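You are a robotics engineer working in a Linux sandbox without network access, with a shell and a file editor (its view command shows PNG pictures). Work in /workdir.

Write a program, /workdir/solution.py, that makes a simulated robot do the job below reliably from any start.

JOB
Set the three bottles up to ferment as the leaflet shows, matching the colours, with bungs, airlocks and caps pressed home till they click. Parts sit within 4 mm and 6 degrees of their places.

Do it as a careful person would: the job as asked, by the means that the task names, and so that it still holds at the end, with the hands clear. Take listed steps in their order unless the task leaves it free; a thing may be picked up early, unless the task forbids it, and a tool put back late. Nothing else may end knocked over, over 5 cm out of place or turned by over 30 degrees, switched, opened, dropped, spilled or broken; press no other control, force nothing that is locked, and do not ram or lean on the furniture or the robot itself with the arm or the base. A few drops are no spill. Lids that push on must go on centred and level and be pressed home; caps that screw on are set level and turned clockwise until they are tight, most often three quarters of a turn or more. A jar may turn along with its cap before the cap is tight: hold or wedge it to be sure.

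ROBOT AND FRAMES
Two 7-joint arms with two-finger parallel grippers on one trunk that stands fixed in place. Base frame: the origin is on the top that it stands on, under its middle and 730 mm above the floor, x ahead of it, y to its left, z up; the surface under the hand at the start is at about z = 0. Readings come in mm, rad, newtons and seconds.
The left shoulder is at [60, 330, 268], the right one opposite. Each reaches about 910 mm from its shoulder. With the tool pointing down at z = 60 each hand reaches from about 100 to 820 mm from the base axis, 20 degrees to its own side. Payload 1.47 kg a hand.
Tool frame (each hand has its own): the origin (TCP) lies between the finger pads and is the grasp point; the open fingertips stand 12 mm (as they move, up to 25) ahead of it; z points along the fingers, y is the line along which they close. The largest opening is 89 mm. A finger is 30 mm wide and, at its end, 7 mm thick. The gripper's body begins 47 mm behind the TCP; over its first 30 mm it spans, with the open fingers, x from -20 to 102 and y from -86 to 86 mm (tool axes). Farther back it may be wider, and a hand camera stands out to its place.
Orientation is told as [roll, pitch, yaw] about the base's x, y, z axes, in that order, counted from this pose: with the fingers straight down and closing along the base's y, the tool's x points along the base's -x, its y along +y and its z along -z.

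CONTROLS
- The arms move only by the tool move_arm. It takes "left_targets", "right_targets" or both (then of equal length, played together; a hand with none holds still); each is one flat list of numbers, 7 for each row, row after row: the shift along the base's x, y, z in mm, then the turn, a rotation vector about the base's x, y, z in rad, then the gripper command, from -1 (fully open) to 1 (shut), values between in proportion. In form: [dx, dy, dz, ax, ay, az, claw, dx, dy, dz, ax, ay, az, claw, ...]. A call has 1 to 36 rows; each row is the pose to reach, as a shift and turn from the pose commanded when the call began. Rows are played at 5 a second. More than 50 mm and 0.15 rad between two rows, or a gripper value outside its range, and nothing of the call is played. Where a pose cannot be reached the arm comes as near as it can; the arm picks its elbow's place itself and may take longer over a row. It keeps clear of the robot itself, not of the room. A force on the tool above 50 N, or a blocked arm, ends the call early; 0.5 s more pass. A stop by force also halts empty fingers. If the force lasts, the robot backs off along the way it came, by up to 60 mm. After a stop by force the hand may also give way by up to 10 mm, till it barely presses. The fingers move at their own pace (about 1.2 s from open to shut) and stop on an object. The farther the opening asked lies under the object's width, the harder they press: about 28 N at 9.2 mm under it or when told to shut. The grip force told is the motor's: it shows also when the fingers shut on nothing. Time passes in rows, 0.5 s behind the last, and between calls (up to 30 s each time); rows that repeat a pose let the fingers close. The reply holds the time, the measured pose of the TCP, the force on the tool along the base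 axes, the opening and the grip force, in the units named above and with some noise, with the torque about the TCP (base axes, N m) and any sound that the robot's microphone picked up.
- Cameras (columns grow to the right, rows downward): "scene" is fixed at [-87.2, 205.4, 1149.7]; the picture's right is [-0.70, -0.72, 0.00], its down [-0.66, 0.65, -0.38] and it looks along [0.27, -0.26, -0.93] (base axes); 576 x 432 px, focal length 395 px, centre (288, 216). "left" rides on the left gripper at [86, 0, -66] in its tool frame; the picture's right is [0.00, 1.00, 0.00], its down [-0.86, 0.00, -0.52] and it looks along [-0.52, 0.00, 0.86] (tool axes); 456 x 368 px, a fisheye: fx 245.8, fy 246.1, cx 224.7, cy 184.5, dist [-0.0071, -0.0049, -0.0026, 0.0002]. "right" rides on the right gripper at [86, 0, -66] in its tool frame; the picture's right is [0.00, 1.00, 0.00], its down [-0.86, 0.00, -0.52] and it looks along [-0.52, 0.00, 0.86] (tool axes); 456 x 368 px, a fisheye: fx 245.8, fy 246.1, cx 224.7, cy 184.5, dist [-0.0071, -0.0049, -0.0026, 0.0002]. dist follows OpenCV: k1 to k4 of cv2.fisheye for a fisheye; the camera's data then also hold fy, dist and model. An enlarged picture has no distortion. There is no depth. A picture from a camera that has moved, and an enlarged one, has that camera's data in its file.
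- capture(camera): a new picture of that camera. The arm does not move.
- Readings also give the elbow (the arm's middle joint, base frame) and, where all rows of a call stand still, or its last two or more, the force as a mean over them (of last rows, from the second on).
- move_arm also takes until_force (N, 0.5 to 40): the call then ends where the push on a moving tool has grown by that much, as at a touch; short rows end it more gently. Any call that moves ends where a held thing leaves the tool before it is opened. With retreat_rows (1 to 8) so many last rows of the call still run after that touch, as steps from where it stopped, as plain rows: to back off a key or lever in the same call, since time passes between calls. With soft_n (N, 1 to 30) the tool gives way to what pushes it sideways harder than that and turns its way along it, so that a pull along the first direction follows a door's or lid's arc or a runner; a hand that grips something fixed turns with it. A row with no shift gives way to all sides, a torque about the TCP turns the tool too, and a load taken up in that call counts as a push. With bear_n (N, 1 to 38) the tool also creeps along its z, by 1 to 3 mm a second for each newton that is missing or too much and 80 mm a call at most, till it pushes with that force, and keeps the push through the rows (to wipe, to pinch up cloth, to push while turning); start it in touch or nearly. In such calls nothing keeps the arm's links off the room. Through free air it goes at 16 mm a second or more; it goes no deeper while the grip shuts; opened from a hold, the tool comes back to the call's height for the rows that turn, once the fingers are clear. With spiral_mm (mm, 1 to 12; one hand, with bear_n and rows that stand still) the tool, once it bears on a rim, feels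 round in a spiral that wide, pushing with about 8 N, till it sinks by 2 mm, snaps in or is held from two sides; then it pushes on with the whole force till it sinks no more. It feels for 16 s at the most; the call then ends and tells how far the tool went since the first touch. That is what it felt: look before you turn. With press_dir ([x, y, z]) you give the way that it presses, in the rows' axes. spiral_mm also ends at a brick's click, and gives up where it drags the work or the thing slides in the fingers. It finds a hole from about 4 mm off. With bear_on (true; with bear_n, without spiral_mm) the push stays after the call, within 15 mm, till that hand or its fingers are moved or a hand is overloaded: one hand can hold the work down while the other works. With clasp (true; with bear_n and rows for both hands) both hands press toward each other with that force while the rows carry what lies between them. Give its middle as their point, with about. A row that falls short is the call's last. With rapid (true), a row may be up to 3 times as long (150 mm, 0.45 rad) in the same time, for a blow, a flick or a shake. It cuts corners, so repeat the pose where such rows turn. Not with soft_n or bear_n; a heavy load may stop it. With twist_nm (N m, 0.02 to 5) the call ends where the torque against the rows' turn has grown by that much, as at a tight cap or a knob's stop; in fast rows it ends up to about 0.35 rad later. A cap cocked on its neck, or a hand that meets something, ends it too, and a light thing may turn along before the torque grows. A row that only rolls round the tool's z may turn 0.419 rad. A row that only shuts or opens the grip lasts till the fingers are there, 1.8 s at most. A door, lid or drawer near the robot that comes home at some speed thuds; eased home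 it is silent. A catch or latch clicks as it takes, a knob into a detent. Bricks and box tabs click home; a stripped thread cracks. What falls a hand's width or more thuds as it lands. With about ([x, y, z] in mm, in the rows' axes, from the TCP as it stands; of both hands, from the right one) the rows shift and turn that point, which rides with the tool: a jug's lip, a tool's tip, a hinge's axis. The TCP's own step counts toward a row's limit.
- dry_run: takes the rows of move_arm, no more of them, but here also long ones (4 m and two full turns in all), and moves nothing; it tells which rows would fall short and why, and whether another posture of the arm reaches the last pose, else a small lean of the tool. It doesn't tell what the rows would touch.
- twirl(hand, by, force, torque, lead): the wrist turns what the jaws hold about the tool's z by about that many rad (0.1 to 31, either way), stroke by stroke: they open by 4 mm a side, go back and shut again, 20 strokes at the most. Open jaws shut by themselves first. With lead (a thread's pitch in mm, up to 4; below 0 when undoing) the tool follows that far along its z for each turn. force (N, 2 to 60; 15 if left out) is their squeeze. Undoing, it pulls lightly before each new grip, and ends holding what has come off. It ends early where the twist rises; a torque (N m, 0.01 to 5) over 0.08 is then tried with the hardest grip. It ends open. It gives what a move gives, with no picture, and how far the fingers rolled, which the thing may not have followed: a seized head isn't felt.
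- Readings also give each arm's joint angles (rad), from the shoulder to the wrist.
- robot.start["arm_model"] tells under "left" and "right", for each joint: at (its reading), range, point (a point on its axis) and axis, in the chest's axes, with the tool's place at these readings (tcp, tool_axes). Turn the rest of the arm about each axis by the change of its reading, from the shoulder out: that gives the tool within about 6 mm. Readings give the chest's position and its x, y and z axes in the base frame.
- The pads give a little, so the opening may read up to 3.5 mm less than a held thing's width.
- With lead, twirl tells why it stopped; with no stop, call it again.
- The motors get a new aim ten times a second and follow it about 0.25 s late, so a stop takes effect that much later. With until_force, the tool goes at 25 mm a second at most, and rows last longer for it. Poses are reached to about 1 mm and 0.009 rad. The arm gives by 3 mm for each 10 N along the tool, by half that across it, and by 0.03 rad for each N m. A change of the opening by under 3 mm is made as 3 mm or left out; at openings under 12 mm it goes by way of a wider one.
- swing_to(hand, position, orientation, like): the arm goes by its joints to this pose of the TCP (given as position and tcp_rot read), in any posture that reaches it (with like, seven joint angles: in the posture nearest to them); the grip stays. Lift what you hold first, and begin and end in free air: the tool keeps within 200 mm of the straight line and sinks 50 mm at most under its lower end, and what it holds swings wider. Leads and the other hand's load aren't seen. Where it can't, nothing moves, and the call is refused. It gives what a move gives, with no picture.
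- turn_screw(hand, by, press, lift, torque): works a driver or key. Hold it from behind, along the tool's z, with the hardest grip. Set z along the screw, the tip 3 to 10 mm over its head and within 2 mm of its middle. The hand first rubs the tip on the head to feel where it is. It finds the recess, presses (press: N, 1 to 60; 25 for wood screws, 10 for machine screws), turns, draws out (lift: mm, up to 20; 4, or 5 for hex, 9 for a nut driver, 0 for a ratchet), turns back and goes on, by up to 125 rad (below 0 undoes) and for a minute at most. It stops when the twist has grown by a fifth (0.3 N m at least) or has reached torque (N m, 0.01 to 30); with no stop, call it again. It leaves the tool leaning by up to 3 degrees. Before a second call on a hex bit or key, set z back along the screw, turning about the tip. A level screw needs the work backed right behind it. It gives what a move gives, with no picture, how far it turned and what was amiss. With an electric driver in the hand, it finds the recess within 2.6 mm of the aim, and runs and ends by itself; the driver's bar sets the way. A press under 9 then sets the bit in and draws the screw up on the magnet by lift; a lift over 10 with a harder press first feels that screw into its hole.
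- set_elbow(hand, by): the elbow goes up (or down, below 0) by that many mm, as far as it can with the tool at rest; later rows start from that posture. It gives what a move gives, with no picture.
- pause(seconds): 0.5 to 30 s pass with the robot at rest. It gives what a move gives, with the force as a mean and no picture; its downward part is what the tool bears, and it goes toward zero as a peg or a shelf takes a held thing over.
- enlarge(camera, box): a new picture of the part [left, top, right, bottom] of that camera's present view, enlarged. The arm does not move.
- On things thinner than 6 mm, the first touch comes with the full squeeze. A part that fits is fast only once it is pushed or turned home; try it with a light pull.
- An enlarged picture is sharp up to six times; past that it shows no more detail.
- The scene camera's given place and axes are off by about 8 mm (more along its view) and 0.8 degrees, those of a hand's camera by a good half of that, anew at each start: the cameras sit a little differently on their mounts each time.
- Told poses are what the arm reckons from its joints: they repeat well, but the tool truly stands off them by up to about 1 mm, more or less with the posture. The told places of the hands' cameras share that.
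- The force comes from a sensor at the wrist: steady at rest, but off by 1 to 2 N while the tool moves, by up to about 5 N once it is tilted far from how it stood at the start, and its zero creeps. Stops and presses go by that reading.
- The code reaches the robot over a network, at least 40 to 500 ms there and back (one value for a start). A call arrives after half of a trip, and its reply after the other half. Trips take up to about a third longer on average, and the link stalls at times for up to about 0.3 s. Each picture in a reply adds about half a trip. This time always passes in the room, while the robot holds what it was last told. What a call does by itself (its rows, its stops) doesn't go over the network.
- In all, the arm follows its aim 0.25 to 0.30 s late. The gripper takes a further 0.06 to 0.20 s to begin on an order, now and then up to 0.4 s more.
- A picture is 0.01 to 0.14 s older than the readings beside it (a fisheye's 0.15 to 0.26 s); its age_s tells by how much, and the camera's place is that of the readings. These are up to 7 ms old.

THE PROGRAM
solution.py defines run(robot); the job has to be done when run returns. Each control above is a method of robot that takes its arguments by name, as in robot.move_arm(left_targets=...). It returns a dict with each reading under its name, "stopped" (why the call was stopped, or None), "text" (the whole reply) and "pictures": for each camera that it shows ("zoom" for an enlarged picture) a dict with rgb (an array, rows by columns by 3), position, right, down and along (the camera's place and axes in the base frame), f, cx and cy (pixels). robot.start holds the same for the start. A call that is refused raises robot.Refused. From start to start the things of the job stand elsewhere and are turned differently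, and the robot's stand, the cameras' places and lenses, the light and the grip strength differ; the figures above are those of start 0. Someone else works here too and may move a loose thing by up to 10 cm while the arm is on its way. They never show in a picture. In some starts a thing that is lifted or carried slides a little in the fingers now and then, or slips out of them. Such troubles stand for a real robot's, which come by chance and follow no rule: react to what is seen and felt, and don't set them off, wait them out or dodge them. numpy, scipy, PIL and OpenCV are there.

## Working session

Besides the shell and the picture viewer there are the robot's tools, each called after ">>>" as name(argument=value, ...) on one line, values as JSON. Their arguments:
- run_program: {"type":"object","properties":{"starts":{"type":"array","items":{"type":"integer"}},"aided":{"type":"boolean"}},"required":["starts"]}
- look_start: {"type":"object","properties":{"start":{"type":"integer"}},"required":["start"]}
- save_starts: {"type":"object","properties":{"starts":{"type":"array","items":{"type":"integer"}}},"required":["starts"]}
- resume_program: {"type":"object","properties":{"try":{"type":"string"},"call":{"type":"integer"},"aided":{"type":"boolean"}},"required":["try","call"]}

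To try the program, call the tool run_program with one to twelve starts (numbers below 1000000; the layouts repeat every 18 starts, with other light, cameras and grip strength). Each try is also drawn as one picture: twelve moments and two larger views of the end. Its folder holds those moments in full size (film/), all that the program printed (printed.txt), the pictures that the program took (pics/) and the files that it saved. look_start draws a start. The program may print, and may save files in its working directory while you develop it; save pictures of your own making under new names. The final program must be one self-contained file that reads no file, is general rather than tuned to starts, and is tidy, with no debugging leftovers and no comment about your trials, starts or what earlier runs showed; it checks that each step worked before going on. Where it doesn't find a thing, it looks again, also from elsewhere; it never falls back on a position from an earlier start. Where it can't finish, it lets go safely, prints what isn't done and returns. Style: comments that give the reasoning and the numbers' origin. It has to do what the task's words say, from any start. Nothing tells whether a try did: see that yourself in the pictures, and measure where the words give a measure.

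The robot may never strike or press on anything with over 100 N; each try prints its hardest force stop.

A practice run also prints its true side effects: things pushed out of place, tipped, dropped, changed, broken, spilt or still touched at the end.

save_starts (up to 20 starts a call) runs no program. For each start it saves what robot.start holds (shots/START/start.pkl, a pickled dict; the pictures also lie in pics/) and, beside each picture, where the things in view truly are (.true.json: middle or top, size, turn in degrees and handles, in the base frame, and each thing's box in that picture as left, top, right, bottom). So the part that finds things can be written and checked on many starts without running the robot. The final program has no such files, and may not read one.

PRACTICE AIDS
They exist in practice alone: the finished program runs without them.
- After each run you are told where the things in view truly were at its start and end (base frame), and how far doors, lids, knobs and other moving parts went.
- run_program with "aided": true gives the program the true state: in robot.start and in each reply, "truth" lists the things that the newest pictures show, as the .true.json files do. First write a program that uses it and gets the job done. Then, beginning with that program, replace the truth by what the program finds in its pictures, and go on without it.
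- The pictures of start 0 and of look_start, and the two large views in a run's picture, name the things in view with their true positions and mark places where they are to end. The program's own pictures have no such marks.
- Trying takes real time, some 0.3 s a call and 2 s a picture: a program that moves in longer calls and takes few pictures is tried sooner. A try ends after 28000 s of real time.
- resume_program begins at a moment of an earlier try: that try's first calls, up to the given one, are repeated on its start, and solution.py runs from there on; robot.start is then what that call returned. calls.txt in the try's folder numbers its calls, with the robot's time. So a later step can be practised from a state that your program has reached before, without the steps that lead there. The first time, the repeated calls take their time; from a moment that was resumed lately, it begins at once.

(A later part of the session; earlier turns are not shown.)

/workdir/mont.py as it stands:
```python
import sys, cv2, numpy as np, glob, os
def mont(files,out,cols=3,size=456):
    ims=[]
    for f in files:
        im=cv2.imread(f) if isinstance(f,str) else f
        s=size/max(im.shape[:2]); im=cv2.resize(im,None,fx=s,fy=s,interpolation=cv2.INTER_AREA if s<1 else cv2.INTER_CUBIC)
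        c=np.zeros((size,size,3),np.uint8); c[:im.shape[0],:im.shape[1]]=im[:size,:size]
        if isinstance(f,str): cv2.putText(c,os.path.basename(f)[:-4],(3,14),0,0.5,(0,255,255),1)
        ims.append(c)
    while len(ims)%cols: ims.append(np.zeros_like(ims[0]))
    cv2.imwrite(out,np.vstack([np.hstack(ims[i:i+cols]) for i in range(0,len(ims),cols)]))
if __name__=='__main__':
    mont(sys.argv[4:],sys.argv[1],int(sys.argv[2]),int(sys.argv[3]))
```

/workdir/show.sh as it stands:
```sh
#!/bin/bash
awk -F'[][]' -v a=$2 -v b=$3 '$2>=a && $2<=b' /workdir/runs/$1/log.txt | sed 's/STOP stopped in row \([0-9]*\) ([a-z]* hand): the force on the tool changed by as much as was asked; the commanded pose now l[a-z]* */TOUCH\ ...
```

>>> run_program(starts=[313,319,320,322,323], aided=true)

```text
start 313: the program ran to its end; ended at 1039 s after 683 calls; force stops 0; side effects: none; picture: runs/025_start313/film.png
truly, at the start (base frame, mm): plum wine bottle middle [566.0, 128.0, 75.0], turned 35.0 degrees; airlock float middle [171.0, -273.0, 24.0], turned -42.0 degrees; cider bottle middle [166.0, 127.0, 75.0], turned 178.0 degrees; airlock float middle [294.0, 149.0, 24.0], turned 178.0 degrees; gooseberry wine bottle middle [596.0, 259.0, 75.0], turned -58.0 degrees; airlock float middle [284.0, -351.0, 24.0], turned 70.0 degrees; thermometer middle [364.0, -447.0, 84.0], turned -90.0 degrees; purple bung middle [268.0, 350.0, 15.0], turned -166.0 degrees; airlock middle [206.0, -354.0, 31.0], turned 34.0 degrees; dust cap middle [494.0, -114.0, 8.0], turned 3.0 degrees; yellow bung middle [154.0, -84.0, 15.0], turned 87.0 degrees; airlock middle [500.0, -36.0, 16.0], turned -57.0 degrees; dust cap middle [476.0, -299.0, 8.0], turned 13.0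 degrees; green bung middle [575.0, 12.0, 15.0], turned 151.0 degrees; airlock middle [402.0, -99.0, 57.0], turned 136.0 degrees; dust cap middle [197.0, -361.0, 8.0], turned 35.0 degrees
truly, at the end (base frame, mm): plum wine bottle middle [390.0, 105.0, 93.0], turned 49.0 degrees; airlock float middle [391.0, 106.0, 213.0], turned 4.0 degrees; cider bottle middle [389.0, 0.0, 93.0], turned 175.0 degrees; airlock float middle [391.0, 0.0, 213.0], turned -17.0 degrees; gooseberry wine bottle middle [389.0, -105.0, 93.0], turned -103.0 degrees; airlock float middle [391.0, -106.0, 213.0], turned 71.0 degrees; thermometer middle [390.0, -171.0, 90.0], turned -122.0 degrees; purple bung middle [390.0, 105.0, 169.0], turned -180.0 degrees; airlock middle [389.0, -105.0, 201.0], turned 177.0 degrees; dust cap middle [390.0, 105.0, 238.0], turned 2.0 degrees; yellow bung middle [389.0, 0.0, 169.0], turned 56.0 degrees; airlock middle [390.0, 105.0, 201.0], turned 89.0 degrees; dust cap middle [389.0, -105.0, 238.0], turned 53.0 degrees; green bung middle [389.0, -105.0, 169.0], turned 106.0 degrees; airlock middle [389.0, 0.0, 201.0], turned 42.0 degrees; dust cap middle [389.0, 0.0, 238.0], turned 63.0 degrees
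taking the airlock aside
taking the plum bottle to the purple ring
taking the gooseberry bottle to the green ring
taking the cider bottle to the yellow ring
taking the yellow bung to the yellow ring
taking the green bung to the green ring
taking the purple bung to the purple ring
taking the airlock to the yellow ring
taking the airlock to the green ring
the right arm fell short of a pose
taking the airlock to the purple ring
taking the airlock aside
taking the airlock to the green ring
taking the float to the yellow ring
taking the float to the green ring
taking the float to the purple ring
taking the cap to the green ring
taking the cap to the purple ring
no cap is to be seen
taking the cap to the yellow ring
taking the thermometer to the socket
done

start 319: the program ran to its end; ended at 1019 s after 639 calls; force stops 0; side effects: none; picture: runs/025_start319/film.png
truly, at the start (base frame, mm): plum wine bottle middle [484.0, 178.0, 75.0], turned -113.0 degrees; airlock float middle [310.0, -218.0, 24.0], turned 64.0 degrees; cider bottle middle [419.0, 400.0, 75.0], turned -80.0 degrees; airlock float middle [503.0, 91.0, 24.0], turned -103.0 degrees; gooseberry wine bottle middle [508.0, 479.0, 75.0], turned 175.0 degrees; airlock float middle [222.0, 172.0, 24.0], turned -108.0 degrees; thermometer middle [449.0, -431.0, 84.0], turned -71.0 degrees; purple bung middle [286.0, 44.0, 15.0], turned -123.0 degrees; airlock middle [474.0, -112.0, 16.0], turned -7.0 degrees; dust cap middle [476.0, -176.0, 8.0], turned -9.0 degrees; yellow bung middle [289.0, 304.0, 15.0], turned 67.0 degrees; airlock middle [206.0, 86.0, 16.0], turned 87.0 degrees; dust cap middle [177.0, 23.0, 8.0], turned 41.0 degrees; green bung middle [215.0, 311.0,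 15.0], turned -134.0 degrees; airlock middle [283.0, -316.0, 16.0], turned -87.0 degrees; dust cap middle [225.0, -228.0, 8.0], turned -52.0 degrees
truly, at the end (base frame, mm): plum wine bottle middle [390.0, 105.0, 93.0], turned -128.0 degrees; airlock float middle [391.0, 106.0, 213.0], turned -166.0 degrees; cider bottle middle [391.0, 0.0, 93.0], turned -80.0 degrees; airlock float middle [388.0, -106.0, 213.0], turned -109.0 degrees; gooseberry wine bottle middle [389.0, -105.0, 93.0], turned 25.0 degrees; airlock float middle [391.0, 1.0, 213.0], turned -123.0 degrees; thermometer middle [390.0, -171.0, 90.0], turned -162.0 degrees; purple bung middle [390.0, 105.0, 169.0], turned -76.0 degrees; airlock middle [389.0, -105.0, 201.0], turned 139.0 degrees; dust cap middle [391.0, 0.0, 238.0], turned -105.0 degrees; yellow bung middle [391.0, 0.0, 169.0], turned 50.0 degrees; airlock middle [391.0, 0.0, 201.0], turned 10.0 degrees; dust cap middle [389.0, -105.0, 238.0], turned 131.0 degrees; green bung middle [389.0, -105.0, 169.0], turned 0.0 degrees; airlock middle [390.0, 105.0, 201.0], turned -165.0 degrees; dust cap middle [390.0, 105.0, 238.0], turned -81.0 degrees
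taking the cider bottle to the yellow ring
taking the plum bottle to the purple ring
taking the gooseberry bottle to the green ring
taking the purple bung to the purple ring
taking the yellow bung to the yellow ring
taking the green bung to the green ring
taking the airlock to the green ring
taking the airlock to the yellow ring
taking the airlock aside
taking the airlock to the purple ring
taking the float to the yellow ring
taking the float to the green ring
taking the float to the purple ring
taking the cap to the green ring
taking the cap to the purple ring
taking the cap to the yellow ring
the cap is not where it was
taking the cap to the yellow ring
taking the thermometer to the socket
done

start 320: the program ran to its end; ended at 1365 s after 875 calls; force stops 1, the hardest at 50 N; side effects: none; picture: runs/025_start320/film.png
truly, at the start (base frame, mm): plum wine bottle middle [411.0, 467.0, 75.0], turned 20.0 degrees; airlock float middle [139.0, -100.0, 24.0], turned -6.0 degrees; cider bottle middle [191.0, 318.0, 75.0], turned -64.0 degrees; airlock float middle [489.0, -7.0, 24.0], turned 48.0 degrees; gooseberry wine bottle middle [532.0, 167.0, 75.0], turned -36.0 degrees; airlock float middle [478.0, -52.0, 24.0], turned 17.0 degrees; thermometer middle [358.0, -424.0, 84.0], turned -87.0 degrees; purple bung middle [365.0, 323.0, 15.0], turned -113.0 degrees; airlock middle [293.0, -343.0, 16.0], turned 158.0 degrees; dust cap middle [450.0, -260.0, 8.0], turned -79.0 degrees; yellow bung middle [107.0, -55.0, 15.0], turned 177.0 degrees; airlock middle [254.0, -218.0, 16.0], turned -111.0 degrees; dust cap middle [186.0, -331.0, 8.0], turned 173.0 degrees; green bung middle [312.0, 222.0, 15.0], turned 83.0 degrees; airlock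 middle [308.0, -104.0, 19.0], turned -91.0 degrees; dust cap middle [475.0, -335.0, 8.0], turned 66.0 degrees
truly, at the end (base frame, mm): plum wine bottle middle [391.0, 106.0, 93.0], turned 20.0 degrees; airlock float middle [390.0, 106.0, 213.0], turned 8.0 degrees; cider bottle middle [390.0, 0.0, 93.0], turned -49.0 degrees; airlock float middle [390.0, -1.0, 213.0], turned 4.0 degrees; gooseberry wine bottle middle [391.0, -105.0, 93.0], turned -37.0 degrees; airlock float middle [389.0, -104.0, 213.0], turned -61.0 degrees; thermometer middle [390.0, -170.0, 90.0], turned -118.0 degrees; purple bung middle [391.0, 106.0, 169.0], turned -54.0 degrees; airlock middle [390.0, 0.0, 201.0], turned -79.0 degrees; dust cap middle [391.0, -105.0, 238.0], turned -52.0 degrees; yellow bung middle [390.0, 0.0, 169.0], turned -137.0 degrees; airlock middle [391.0, 106.0, 201.0], turned -27.0 degrees; dust cap middle [391.0, 106.0, 238.0], turned -157.0 degrees; green bung middle [391.0, -105.0, 169.0], turned -120.0 degrees; airlock middle [391.0, -105.0, 201.0], turned -47.0 degrees; dust cap middle [390.0, 0.0, 238.0], turned 111.0 degrees
taking the plum bottle to the purple ring
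taking the gooseberry bottle to the green ring
taking the cider bottle to the yellow ring
taking the green bung to the green ring
the green bung is not where it was
taking the purple bung to the purple ring
taking the yellow bung to the yellow ring
taking the green bung aside
taking the green bung to the green ring
the green bung is not where it was
taking the green bung aside
taking the green bung to the green ring
taking the airlock to the green ring
taking the airlock to the purple ring
taking the airlock aside
taking the airlock to the yellow ring
stopped in row 6 (right hand): the held thing left the tool
taking the airlock aside
taking the airlock to the yellow ring
taking the float to the purple ring
taking the float to the yellow ring
taking the float to the green ring
taking the cap to the green ring
taking the cap to the yellow ring
taking the cap to the purple ring
taking the thermometer to the socket
done

start 322: the program ran to its end; ended at 1575 s after 909 calls; force stops 0; side effects: none; picture: runs/025_start322/film.png
truly, at the start (base frame, mm): plum wine bottle middle [412.0, 351.0, 75.0], turned 128.0 degrees; airlock float middle [269.0, -171.0, 24.0], turned -70.0 degrees; cider bottle middle [156.0, 213.0, 75.0], turned 153.0 degrees; airlock float middle [478.0, 60.0, 24.0], turned -133.0 degrees; gooseberry wine bottle middle [227.0, 325.0, 75.0], turned -83.0 degrees; airlock float middle [252.0, -27.0, 24.0], turned 115.0 degrees; thermometer middle [397.0, -467.0, 84.0], turned -62.0 degrees; purple bung middle [234.0, 160.0, 15.0], turned -179.0 degrees; airlock middle [172.0, 4.0, 16.0], turned -159.0 degrees; dust cap middle [191.0, -202.0, 8.0], turned 94.0 degrees; yellow bung middle [470.0, 256.0, 15.0],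 turned -153.0 degrees; airlock middle [134.0, -140.0, 16.0], turned -67.0 degrees; dust cap middle [479.0, -390.0, 8.0], turned 47.0 degrees; green bung middle [478.0, 182.0, 15.0], turned 71.0 degrees; airlock middle [401.0, -336.0, 19.0], turned 58.0 degrees; dust cap middle [205.0, -95.0, 8.0], turned 86.0 degrees
truly, at the end (base frame, mm): plum wine bottle middle [390.0, 106.0, 93.0], turned 128.0 degrees; airlock float middle [392.0, -106.0, 213.0], turned 20.0 degrees; cider bottle middle [391.0, 0.0, 93.0], turned -133.0 degrees; airlock float middle [391.0, 106.0, 213.0], turned 80.0 degrees; gooseberry wine bottle middle [391.0, -105.0, 93.0], turned -53.0 degrees; airlock float middle [391.0, 0.0, 213.0], turned 58.0 degrees; thermometer middle [390.0, -171.0, 90.0], turned -138.0 degrees; purple bung middle [390.0, 106.0, 169.0], turned -179.0 degrees; airlock middle [391.0, 0.0, 201.0], turned 168.0 degrees; dust cap middle [390.0, 106.0, 238.0], turned 139.0 degrees; yellow bung middle [391.0, 0.0, 169.0], turned 162.0 degrees; airlock middle [390.0, 106.0, 201.0], turned -153.0 degrees; dust cap middle [391.0, -105.0, 238.0], turned -13.0 degrees; green bung middle [391.0, -105.0, 169.0], turned 55.0 degrees; airlock middle [391.0, -105.0, 201.0], turned -29.0 degrees; dust cap middle [391.0, 0.0, 238.0], turned -1.0 degrees
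float 1 8.9
float 2 9.8
cap 1 15.7
cap 2 13.6
taking the plum bottle to the purple ring
taking the gooseberry bottle to the green ring
taking the cider bottle to the yellow ring
taking the yellow bung to the yellow ring
taking the green bung to the green ring
taking the purple bung to the purple ring
taking the airlock to the yellow ring
taking the airlock to the green ring
taking the airlock aside
taking the airlock to the purple ring
taking the float to the yellow ring
taking the float to the green ring
the float lies otherwise than it seemed
taking the float to the green ring
taking the float aside
taking the float aside
taking the float to the purple ring
taking the cap to the green ring
the cap lies otherwise than it seemed
taking the cap to the green ring
taking the cap to the purple ring
taking the cap aside
taking the cap to the yellow ring
the airlock is not where it was
taking the cap aside
taking the cap to the yellow ring
taking the thermometer to the socket
[]

start 323: the program ran to its end; ended at 1712 s after 1096 calls; force stops 0; side effects: none; picture: runs/025_start323/film.png
truly, at the start (base frame, mm): plum wine bottle middle [340.0, 382.0, 75.0], turned -50.0 degrees; airlock float middle [456.0, 169.0, 24.0], turned 112.0 degrees; cider bottle middle [168.0, 214.0, 75.0], turned 30.0 degrees; airlock float middle [193.0, 30.0, 24.0], turned 176.0 degrees; gooseberry wine bottle middle [257.0, 530.0, 75.0], turned 123.0 degrees; airlock float middle [187.0, 120.0, 24.0], turned -105.0 degrees; thermometer middle [345.0, -321.0, 84.0], turned -93.0 degrees; purple bung middle [594.0, 143.0, 15.0], turned -150.0 degrees; airlock middle [264.0, 14.0, 16.0], turned -85.0 degrees; dust cap middle [181.0, -338.0, 8.0], turned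 37.0 degrees; yellow bung middle [461.0, 381.0, 15.0], turned -51.0 degrees; airlock middle [524.0, 18.0, 16.0], turned 67.0 degrees; dust cap middle [233.0, -86.0, 8.0], turned -164.0 degrees; green bung middle [250.0, 107.0, 15.0], turned -78.0 degrees; airlock middle [203.0, -275.0, 16.0], turned 174.0 degrees; dust cap middle [469.0, -139.0, 8.0], turned -157.0 degrees
truly, at the end (base frame, mm): plum wine bottle middle [391.0, 204.0, 93.0], turned -16.0 degrees; airlock float middle [391.0, 204.0, 213.0], turned -128.0 degrees; cider bottle middle [390.0, 100.0, 93.0], turned 87.0 degrees; airlock float middle [392.0, -4.0, 213.0], turned 172.0 degrees; gooseberry wine bottle middle [391.0, -5.0, 93.0], turned 108.0 degrees; airlock float middle [392.0, 99.0, 213.0], turned -103.0 degrees; thermometer middle [390.0, -70.0, 90.0], turned -123.0 degrees; purple bung middle [391.0, 204.0, 169.0], turned 151.0 degrees; airlock middle [390.0, 100.0, 201.0], turned -148.0 degrees; dust cap middle [391.0, 204.0, 238.0], turned 112.0 degrees; yellow bung middle [390.0, 100.0, 169.0], turned -70.0 degrees; airlock middle [391.0, 204.0, 201.0], turned 156.0 degrees; dust cap middle [391.0, -5.0, 238.0], turned 1.0 degrees; green bung middle [391.0, -5.0, 169.0], turned -155.0 degrees; airlock middle [391.0, -5.0, 201.0], turned 65.0 degrees; dust cap middle [390.0, 100.0, 238.0], turned -158.0 degrees
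float 1 9.1
float 2 9.6
cap 1 12.2
cap 2 13.6
taking the plum bottle to the purple ring
taking the gooseberry bottle to the green ring
taking the cider bottle to the yellow ring
taking the yellow bung to the yellow ring
taking the purple bung to the purple ring
the purple bung is not where it was
taking the green bung to the green ring
taking the purple bung to the purple ring
taking the airlock aside
taking the airlock to the yellow ring
the airlock does not go into its place
taking the airlock to the purple ring
taking the airlock aside
taking the airlock to the green ring
taking the airlock aside
taking the airlock to the yellow ring
taking the float to the yellow ring
the float lies otherwise than it seemed
taking the float to the green ring
taking the float to the yellow ring
taking the float aside
stopped (left hand): the held thing left the tool
taking the float aside
taking the float aside
taking the float to the purple ring
taking the cap to the purple ring
the cap lies otherwise than it seemed
taking the cap to the yellow ring
taking the cap to the purple ring
taking the cap aside
taking the cap to the green ring
taking the thermometer to the socket
[]
```

```bash
cd /workdir; for s in 313 319 320 322 323; do echo "== $s"; grep -B4 "MISHAP" runs/025_start$s/log.txt | grep -v "move \[0. 0. 0.\]" | sed 's/ uf=None//; s/ rot 0.0//; s/ t=[0-9.]*//; s/  */ /g' | cut -c1-200; done; grep -h "STOP" runs/025_start320/log.txt | grep -v "as much as was asked" | cut -c1-260
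```

```text
== 313
[325] FIT review thermometer sup 0.68 d=[-1.2 0.8 -0. ] dang=0.0 o=[ 362.2 -445.4 11.5] tilt=0.0 | vs thermometer [-1.8 1.6 -1. ] tilt 0
[325] FIT review airlock sup 0.60 d=[-0.5 0.3 0.1] dang=0.4 o=[ 216.3 -390.1 16.1] tilt=90.0 | vs dust cap [8.8 8. 8.1] tilt 0
[325] FIT review airlock sup 0.98 d=[-0.2 -0.4 -2.8] dang=1.6 o=[ 217. -390.7 29.6] tilt=90.8 | vs airlock [ 0.1 0.2 -1.9] tilt 90
[326] R move [ -1. -0.4 -42.1] rot 1.6 at [ 200.8 -318.3 129.6] w=40.8 g=0.1 F=[0.2, 0.7, 0.7] 
[326] MISHAP in fetch the right arm fell short of a pose
--
[563] L move [ 0.1 0. -38. ] at [390.4 104.1 275.6] w=13.6 g=0.1 F=[-0.3, 0.8, 0.8] 
[564] L move [ 0. 0. -38.] uf=22 at [391. 103.6 271.3] w=13.6 g=0.0 F=[-0.1, 0.8, 0.3] STOP stopped in row 11 (left hand): the force on the tool changed by as much as was asked; the commanded pose now
[565] L move [ 0. 0. 42.7] at [390.3 105.1 314. ] w=13.6 g=0.1 F=[-0.2, 0.6, 0.4] 
[565] == press 6s None
[565] MISHAP in next_move no cap is to be seen
== 319
[516] FIT review cap sup 0.86 d=[-0.4 0.4 -0.1] dang=0.0 o=[ 476.5 -175.9 -0.5] tilt=0.0 | vs dust cap [ 0.5 0.1 -1. ] tilt 0
[517] R move [ -0.3 0.4 -69.5] at [ 476.3 -176.4 51.9] w=47.7 g=0.0 F=[-0.5, 0.1, 0.1] 
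[518] FIT fetch cap sup 0.00 d=[0. 0. 0.] dang=0.0 o=[ 476.5 -175.9 -0.5] tilt=0.0 | vs dust cap [-13.5 66.1 -1. ] tilt 0
[518] FIT fetch cap sup 0.00 d=[0. 0. 0.] dang=0.0 o=[ 476.5 -175.9 -0.5] tilt=0.0 | vs dust cap [-13.5 66.1 -1. ] tilt 0
[518] MISHAP in fetch the cap is not where it was
== 320
[187] FIT review green bung sup 1.00 d=[ 1.1 -0.6 -0.1] dang=0.0 o=[312.4 222. -0.3] tilt=0.0 | vs green bung [ 0.4 0. -0.3] tilt 0
[188] R move [ 1.2 -0.7 -54.3] at [312.7 222.1 67.2] w=38.9 g=0.0 F=[-0.2, 0.0, 0.0] 
[189] FIT fetch green bung sup 0.00 d=[0. 0. 0.] dang=0.0 o=[312.4 222. -0.3] tilt=0.0 | vs green bung [ 67.4 -50. -0.3] tilt 79
[189] FIT fetch green bung sup 0.00 d=[0. 0. 0.] dang=0.0 o=[312.4 222. -0.3] tilt=0.0 | vs green bung [ 67.4 -50. -0.3] tilt 79
[189] MISHAP in fetch the green bung is not where it was
--
[337] FIT review green bung sup 0.00 d=[0. 0. 0.] dang=0.0 o=[235.2 78.4 15. ] tilt=90.0 | vs green bung [-27.7 -20. 0. ] tilt 90
[337] FIT review green bung sup 0.00 d=[0. 0. 0.] dang=0.0 o=[235.2 78.4 50.1] tilt=90.1 | vs green bung [-27.7 -20. 35. ] tilt 90
[338] FIT review green bung sup 0.02 d=[2.7 0.8 0. ] dang=0.9 o=[237.9 79. 15. ] tilt=90.0 | vs green bung [-25. -19.2 0. ] tilt 90
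[338] FIT review green bung sup 0.01 d=[1. 0. 0.] dang=0.2 o=[236.2 78.4 50. ] tilt=89.9 | vs green bung [-26.7 -20. 35.1] tilt 90
[338] MISHAP in fetch the green bung is not where it was
--
[530] FIT fetch airlock sup 0.71 d=[-0.1 -0.1 -1.2] dang=0.5 o=[201.2 12.5 14.8] tilt=90.0 | vs airlock [-0. -0.7 -1.2] tilt 90
[531] R move [ 0.1 -0.1 -41.6] rot 0.2 uf=6 at [230.9 -53.9 28.1] w=40.7 g=0.0 F=[0.4, 0.4, 0.3] 
[533] R move [ 0. 0. 97.8] at [230.6 -54.1 126.1] w=22.9 g=0.1 F=[0.0, 0.0, 0.2] STOP stopped in row 6 (right hand): the held thing left the tool; the commanded pose is now the measured one 
[534] MISHAP in fetch stopped in row 6 (right hand): the held thing left the tool
== 322
[746] FIT measure_load cap sup 0.80 d=[-0.1 -0.7 0.3] dang=0.0 o=[389.6 0.3 313.3] tilt=0.2 | vs dust cap [ 0.6 -0.7 -0.2] tilt 0
[746] FIT measure_load cap sup 0.79 d=[-0.3 -0.7 0.8] dang=1.5 o=[389.7 0.3 313.9] tilt=1.6 | vs dust cap [ 0.5 -0.7 0.4] tilt 0
[746] FIT measure_seat airlock sup 0.00 d=[0. 0. 0.] dang=0.0 o=[390.3 0.7 162. ] tilt=0.0 | vs airlock [-0.7 0.7 -0.5] tilt 0
[746] MISHAP in insert the airlock is not where it was
== 323
[354] FIT review airlock sup 0.97 d=[-2.2 0.4 -1.7] dang=2.3 o=[558. 2.5 15.2] tilt=91.5 | vs airlock [-1.7 -1.2 -1.8] tilt 91
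[355] L move [ -0.8 0.2 -54.3] at [594. 142.4 67.7] w=46.8 g=0.2 F=[0.0, 0.1, -0.2] 
[356] FIT fetch purple bung sup 0.00 d=[0. 0. 0.] dang=0.0 o=[593.9 142.5 -0.3] tilt=0.0 | vs purple bung [-0.1 -0.5 -0.3] tilt 0
[356] FIT fetch purple bung sup 0.00 d=[0. 0. 0.] dang=0.0 o=[593.9 142.5 -0.3] tilt=0.0 | vs purple bung [-0.1 -0.5 -0.3] tilt 0
[356] MISHAP in fetch the purple bung is not where it was
--
[535] FIT measure_load airlock sup 0.80 d=[ 0. -0. -0.4] dang=1.0 o=[389.7 100.1 196. ] tilt=1.5 | vs cider bottle [ 0.5 0.8 141.5] tilt 0
[535] FIT measure_seat yellow bung sup 0.89 d=[-0.1 -0. -0. ] dang=0.0 o=[389.9 100.7 154. ] tilt=0.0 | vs cider bottle [-0.1 0.7 76. ] tilt 0
[536] L move [ 3.6 6.6 -8.1] at [385.8 90.9 258.9] w=32.0 g=23.1 F=[-0.6, 1.8, 0.4] 
[537] L move [ 0. 0. -29.1] uf=5 at [386. 90.6 255.6] w=32.0 g=23.3 F=[-0.8, 2.1, 1.2] STOP stopped in row 3 (left hand): the force on the tool changed by as much as was asked; the commanded pose now 
[537] MISHAP in insert the airlock does not go into its place
--
[802] FIT measure_load float sup 1.00 d=[ 0.1 -0.1 0.1] dang=0.5 o=[569.8 329.7 144.8] tilt=179.5 | vs airlock float [ 0.9 -0.1 0.3] tilt 180
[802] == fetch 16s True
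[802] REFUSED swing_to swing_to was refused: it found no way there; nothing moved
[803] L swing to [550.7 326.5 121.9] at [551.5 325.7 121.9] w=12.0 g=0.0 F=[0.1, 1.1, -0.1] STOP stopped (left hand): the held thing left the tool; the commanded pose is now the measured one 
[804] MISHAP in put_aside stopped (left hand): the held thing left the tool
[331] R move [ -0.3  -0.  -39.3] rot 0.0 uf=4 t=490.2 at [217.6  80.9  68.9] w=19.9 g=0.0 F=[0.1, 0.1, 0.3] STOP stopped in row 1 (right hand): the held thing left the tool; the commanded pose is now the measured one 
[473] R move [  0.   0. -38.] rot 0.0 uf=33 t=738.1 at [ 393.5 -102.7  264.4] w=14.1 g=0.0 F=[1.2, 0.8, 1.1] STOP stopped in row 20 (right hand): the force on the tool passed its limit at 50 N (the readings are from after th HEARD snap
[533] R move [ 0.   0.  97.8] rot 0.0 uf=None t=862.2 at [230.6 -54.1 126.1] w=22.9 g=0.1 F=[0.0, 0.0, 0.2] STOP stopped in row 6 (right hand): the held thing left the tool; the commanded pose is now the measured one 
```

```bash
cd /workdir; ./show.sh 025_start323 508 537 170 | grep -v measure_load | head -50; echo; ./show.sh 025_start322 738 746 170 | grep -E "next_move|seat"; grep "next_move" runs/025_start322/log.txt | tail -4 | cut -c1-200; ls runs/025_start323/ov | grep -E "^(356|535|5[12][0-9]).*jpg" | tr '\n' ' '
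```

```text
[508] FIT measure_seat yellow bung sup 0.56 d=[-0.1 0.3 0. ] dang=0.0 o=[390.5 101.5 154. ] tilt=0.0 | vs cider bottle [ 0.5 1.5 76. ] tilt 0
[509] L move [ 1.7 2.7 -7.8] at [383.3 87.5 258.7] w=32.0 g=23.5 F=[-0.7, 1.8, 0.7] 
[510] L move [ 0. 0. -29.2] uf=5 at [383.1 86.8 255.3] w=32.0 g=23.4 F=[-0.9, 2.1, 1.4] TOUCH4 
[511] L move [-1.1 -2.2 11.2] at [382.2 84.8 266.2] w=32.0 g=23.3 F=[-0.6, 1.9, 0.5] 
[512] FIT measure_seat yellow bung sup 0.96 d=[-0.1 -0. -0.1] dang=0.0 o=[390.4 101.4 153.9] tilt=0.0 | vs cider bottle [ 0.4 1.4 75.9] tilt 0
[513] L move [ 1.9 -1.5 -7.3] at [384.3 83.2 258.9] w=32.0 g=22.9 F=[-0.8, 2.2, 0.5] 
[514] L move [ 0. 0. -29.] uf=5 at [384.2 83.1 255.4] w=32.0 g=22.8 F=[-0.8, 1.8, 1.2] TOUCH3 
[515] L move [-2.2 1.4 11.5] at [381.7 84.6 267.2] w=32.0 g=22.8 F=[-0.5, 2.1, 0.0] 
[516] FIT measure_seat yellow bung sup 0.95 d=[-0.1 -0.1 -0.2] dang=0.0 o=[390.3 101.4 153.8] tilt=0.0 | vs cider bottle [ 0.3 1.4 75.8] tilt 0
[517] L move [-2.1 1. -8.2] at [380. 86.3 258.9] w=32.0 g=23.5 F=[-0.9, 1.7, 0.5] 
[518] L move [-0.2 -0.5 0.1] at [379.5 85.3 258.8] w=32.0 g=22.7 F=[-0.7, 1.8, 0.7] 
[519] L move [ 0. 0. -28.8] uf=5 at [380.4 84.2 243.8] w=32.0 g=23.2 F=[-0.3, 1.3, 0.8] TOUCH7 
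[520] L move [ 0. 0. -13.8] uf=12 at [380.1 84.1 243.4] w=32.0 g=23.2 F=[0.1, 1.0, 0.9] TOUCH4 
[521] L move [ 1.4 0.6 23.7] at [381.5 85.7 268. ] w=32.0 g=23.0 F=[-1.0, 2.1, 0.3] 
[522] FIT measure_seat yellow bung sup 0.92 d=[-0.3 -0.5 -0.2] dang=0.0 o=[390.1 100.9 153.8] tilt=0.0 | vs cider bottle [ 0.1 0.9 75.8] tilt 0
[523] L move [-2.2 -6.1 -9.4] at [378.6 79.7 258.5] w=32.0 g=23.1 F=[-0.9, 1.9, 0.6] 
[524] L move [ 0.5 -0.1 0.1] at [379.5 79. 258.5] w=32.0 g=23.3 F=[-0.7, 2.2, 0.5] 
[525] L move [ 0. 0. -28.9] uf=5 at [379.5 78.8 256.3] w=32.0 g=22.8 F=[-0.6, 2.3, 0.4] TOUCH3 
[526] L move [ 2.4 5.1 10.3] at [381.9 84.8 265.6] w=32.0 g=22.6 F=[-0.8, 2.0, 0.5] 
[527] FIT measure_seat yellow bung sup 0.88 d=[-0.1 -0.2 -0.1] dang=0.0 o=[390. 100.7 153.9] tilt=0.0 | vs cider bottle [ 0. 0.7 75.9] tilt 0
[528] L move [ 2.5 3.2 -6.9] at [384.1 88.1 258.9] w=32.0 g=23.0 F=[-0.5, 1.8, 0.4] 
[529] L move [ 0. 0. -29.2] uf=5 at [384. 88.1 255.4] w=32.0 g=22.8 F=[-0.6, 2.1, 1.3] TOUCH4 
[530] L move [-2.1 -4.4 11.3] at [381.7 83.4 266.6] w=32.0 g=23.0 F=[-0.6, 2.3, 0.3] 
[531] FIT measure_seat yellow bung sup 0.88 d=[-0. 0. 0.] dang=0.0 o=[390. 100.7 154. ] tilt=0.0 | vs cider bottle [ 0. 0.7 76. ] tilt 0
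[532] L move [-3.4 -6.2 -8.1] at [378.8 77. 258.6] w=32.0 g=23.0 F=[-0.2, 2.4, 0.3] 
[533] L move [ 0. 0. -29.1] uf=5 at [378.8 77. 255.5] w=32.0 g=22.9 F=[-0.7, 2.2, 1.0] TOUCH4 
[534] L move [ 3.2 6.7 11. ] at [382. 83.7 266.9] w=32.0 g=23.5 F=[-0.4, 1.8, 0.5] 
[535] FIT measure_seat yellow bung sup 0.89 d=[-0.1 -0. -0. ] dang=0.0 o=[389.9 100.7 154. ] tilt=0.0 | vs cider bottle [-0.1 0.7 76. ] tilt 0
[536] L move [ 3.6 6.6 -8.1] at [385.8 90.9 258.9] w=32.0 g=23.1 F=[-0.6, 1.8, 0.4] 
[537] L move [ 0. 0. -29.1] uf=5 at [386. 90.6 255.6] w=32.0 g=23.3 F=[-0.8, 2.1, 1.2] TOUCH3 
[537] MISHAP in insert the airlock does not go into its place

[746] FIT measure_seat airlock sup 0.00 d=[0. 0. 0.] dang=0.0 o=[390.3 0.7 162. ] tilt=0.0 | vs airlock [-0.7 0.7 -0.5] tilt 0
[726] == next_move 3s left cap [ 220.3 -119.3   20. ] -> 1 [390.3   0.7 239.5] cost 18.0 head/tilt [array([-75., -30.]), array([-15.,  60.])] contact 7.5 hc 0.0
[811] == next_move 4s left cap [ 219.7 -119.9   19.3] -> None [220.  -70.    7.5] cost 15.6 head/tilt [array([-75., -30.]), array([-105.,   60.])] contact 7.5 hc 2.5
[831] == next_move 0s left cap [220.  -70.9   7.3] -> 1 [390.3   0.7 239.5] cost 3.0 head/tilt [array([150.,   0.]), array([-135.,    0.])] contact 7.5 hc 0.0
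[874] == next_move 0s right thermometer [ 398.8 -464.6   83.3] -> 3 [ 389.6 -171.3   89.5] cost 3.2 head/tilt [array([-15., -15.]), array([-90., -15.])] contact 135 hc 0.0
356_fetch_bung.jpg 356_fetch_bung_b.jpg 512_e_load_airlock.jpg 512_e_load_airlock_b.jpg 512_e_seat_bung.jpg 516_e_load_airlock.jpg 516_e_load_airlock_b.jpg 516_e_seat_bung.jpg 522_e_load_airlock.jpg 522_e_load_airlock_b.jpg 522_e_seat_bung.jpg 527_e_load_airlock.jpg 527_e_load_airlock_b.jpg 527_e_seat_bung.jpg 535_e_load_airlock.jpg 535_e_load_airlock_b.jpg 535_e_seat_bung.jpg 
```

```bash
cd /workdir; ./show.sh 025_start323 470 508 200 | head -44; O=runs/025_start323/ov; python3 mont.py v.png 3 456 $O/356_fetch_bung.jpg $O/512_e_load_airlock.jpg $O/522_e_load_airlock.jpg $O/535_e_load_airlock.jpg $(ls $O/49*_e_load_airlock.jpg | head -1) runs/025_start322/ov/746_e_seat_airlock.jpg
```

```text
[470] FIT measure_load airlock sup 0.98 d=[ 0.1 -0.7 0.1] dang=0.1 o=[560.1 1.7 104.3] tilt=90.0 | vs airlock [ 0.5 -1.7 88.3] tilt 91
[470] FIT measure_load airlock sup 0.98 d=[ 0.3 -0.8 0.4] dang=0.4 o=[560.3 1.5 104.8] tilt=90.3 | vs airlock [ 0.7 -1.8 88.6] tilt 91
[470] == fetch 25s True
[471] L swing to [564.6 125.9 159. ] at [564.2 125.4 159. ] w=32.0 g=27.4 F=[-0.1, 0.7, -0.6] 
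[472] L move [0. 0. 0.] at [564.2 125.4 158.9] w=32.0 g=27.0 F=[0.0, 0.5, -0.5] 
[474] FIT measure_load airlock sup 0.96 d=[ 0.1 -0.1 0. ] dang=0.1 o=[578.8 66.6 141.4] tilt=90.2 | vs purple bung [-24.8 -39.1 126.3] tilt 0
[474] FIT measure_load airlock sup 0.96 d=[ 0.1 -0.2 0.3] dang=0.5 o=[578.7 66.5 142. ] tilt=90.6 | vs purple bung [-24.7 -39.2 126.5] tilt 0
[475] L move [ 1. 1.2 -90.4] uf=4 at [565.5 126.6 68.6] w=32.0 g=27.7 F=[-0.1, 0.7, -0.5] 
[476] L move [ -0.3 -0.1 -39. ] uf=4 at [565.1 126.7 33.8] w=32.0 g=27.0 F=[-0.2, 1.1, 0.0] TOUCH10 
[478] L move [ 0. 0. 125.2] at [565.4 127.5 158.6] w=40.8 g=0.0 F=[0.4, 0.6, -0.6] 
[478] == set_down 9s None
[478] == put_aside 14s None
[478] == next_move 58s left airlock [570.1 105.2 16.2] -> 1 [389.6 98.8 201.5] cost 8.1 head/tilt [array([-76., 45.]), array([-120., -45.])] contact 60 hc 0.0
[479] L swing to [561.7 138.2 126. ] at [561.2 138.2 126. ] w=40.8 g=0.1 F=[-1.2, 2.7, -1.6] 
[481] FIT review airlock sup 0.88 d=[-0.2 0.1 -0.2] dang=0.2 o=[579.5 68. 15.8] tilt=90.0 | vs purple bung [-24.1 -37.7 0.8] tilt 0
[481] FIT review airlock sup 0.94 d=[-0.1 -0.3 -4.4] dang=3.3 o=[579.5 67.6 14.1] tilt=93.5 | vs purple bung [-24. -38.2 -3.2] tilt 0
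[482] L move [ -0.2 -0.1 -56.2] rot 0.3 at [561.4 138. 69.3] w=40.8 g=0.2 F=[-1.0, 2.8, -1.4] 
[483] FIT fetch airlock sup 0.98 d=[-0.4 -0.1 0.1] dang=0.2 o=[578.9 67.9 16.1] tilt=90.0 | vs purple bung [-24.5 -37.8 1.1] tilt 0
[483] FIT fetch airlock sup 1.00 d=[-0.4 -0.1 1.1] dang=0.7 o=[579. 67.9 17.3] tilt=90.7 | vs purple bung [-24.5 -37.8 1.9] tilt 0
[483] FIT fetch airlock sup 0.98 d=[-0. 0. 0.1] dang=0.0 o=[578.9 67.9 16.1] tilt=90.0 | vs purple bung [-24.5 -37.8 1.1] tilt 0
[483] FIT fetch airlock sup 1.00 d=[ 0. -0. 0.7] dang=0.7 o=[579. 67.9 17.3] tilt=90.7 | vs purple bung [-24.5 -37.8 1.9] tilt 0
[483] FIT fetch airlock sup 0.91 d=[ 0.1 0. -0. ] dang=0.3 o=[579.3 68. 16. ] tilt=90.0 | vs purple bung [-24.4 -37.8 1. ] tilt 0
[483] FIT fetch airlock sup 0.92 d=[ 0.2 -0. -0.5] dang=0.4 o=[579.3 67.9 15.9] tilt=90.3 | vs purple bung [-24.3 -37.8 0.6] tilt 0
[484] L move [ -0.3 -0. -41.4] rot 0.1 uf=6 at [561. 138.2 28.2] w=40.8 g=0.0 F=[-0.9, 2.7, -1.8] 
[485] L move [0. 0. 0.] at [561.3 138.4 28.7] w=32.0 g=23.1 F=[-0.1, 2.8, -0.5] 
[486] L move [ 0. 0. 97.7] at [561.4 137.9 126.2] w=32.0 g=23.1 F=[-1.0, 2.6, -1.8] 
[487] FIT measure_load airlock sup 0.97 d=[-0.4 -0.2 0.5] dang=0.2 o=[579.2 67.3 114.2] tilt=90.2 | vs purple bung [-24.4 -38.4 99. ] tilt 0
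[487] FIT measure_load airlock sup 0.97 d=[-0.4 -0.2 0.8] dang=0.5 o=[579.2 67.3 114.7] tilt=90.6 | vs purple bung [-24.4 -38.4 99.3] tilt 0
[487] == fetch 23s True
[488] L swing to [383.5 88.2 327.2] at [383.3 88. 327.1] w=32.0 g=23.2 F=[0.1, 0.6, -0.4] 
[489] L swing to [383.5 88.1 327.2] at [383.3 87.4 327.6] w=32.0 g=23.5 F=[-0.4, 1.8, 0.5] 
[490] L move [0. 0. 0.] at [383.3 87.7 327.2] w=32.0 g=23.3 F=[-0.3, 1.9, 0.5] 
[491] FIT measure_load airlock sup 0.59 d=[-0.1 0.2 0.3] dang=0.1 o=[389. 98.7 254.7] tilt=0.1 | vs cider bottle [ -1. -1.2 200.2] tilt 0
[491] FIT measure_load airlock sup 0.81 d=[1.4 3.4 0.3] dang=5.7 o=[388.7 98.5 254.9] tilt=5.7 | vs cider bottle [ 0.5 1.9 200.2] tilt 0
[491] FIT measure_seat yellow bung sup 0.80 d=[ 0.8 1.1 -0.1] dang=0.0 o=[390.4 99.9 153.9] tilt=0.0 | vs cider bottle [ 0.4 -0.1 75.9] tilt 0
[492] L move [ -1.6 -4.8 -60.4] rot 5.7 at [381.9 83.2 266.6] w=32.0 g=22.8 F=[-0.7, 2.2, 0.7] 
[493] FIT measure_load airlock sup 0.82 d=[-0.2 0. 0.1] dang=0.1 o=[390.1 100.2 195.9] tilt=0.3 | vs cider bottle [ 0.3 0.3 141.4] tilt 0
[493] FIT measure_load airlock sup 0.82 d=[-0.1 0.1 0. ] dang=0.8 o=[389.9 99.9 195.8] tilt=1.0 | vs cider bottle [ 0.4 0.4 141.3] tilt 0
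[493] FIT measure_seat yellow bung sup 0.83 d=[-0.1 -0.1 0.2] dang=0.0 o=[390.3 99.8 154.2] tilt=0.0 | vs cider bottle [ 0.3 -0.2 76.2] tilt 0
[494] L move [ 0.2 -0.4 -7.9] at [381.9 82.9 258.6] w=32.0 g=22.9 F=[-0.4, 2.1, 0.5] 
[495] L move [ 0. 0. -28.9] uf=5 at [382. 82.5 244.4] w=32.0 g=23.5 F=[-0.8, 1.9, 0.5] TOUCH7 
[496] L move [ 0. 0. -14.6] uf=12 at [382.3 82.2 244. ] w=32.0 g=22.8 F=[-1.5, 2.1, 1.2] TOUCH4 
[497] L move [-0.2 0.6 22.7] at [382. 83.4 267.2] w=32.0 g=23.6 F=[-0.6, 1.9, 0.6] 
[498] FIT measure_load airlock sup 0.82 d=[-0.1 -0.1 -0.2] dang=0.1 o=[390.3 100.3 196.3] tilt=0.2 | vs cider bottle [ 0.5 0.4 141.8] tilt 0
```

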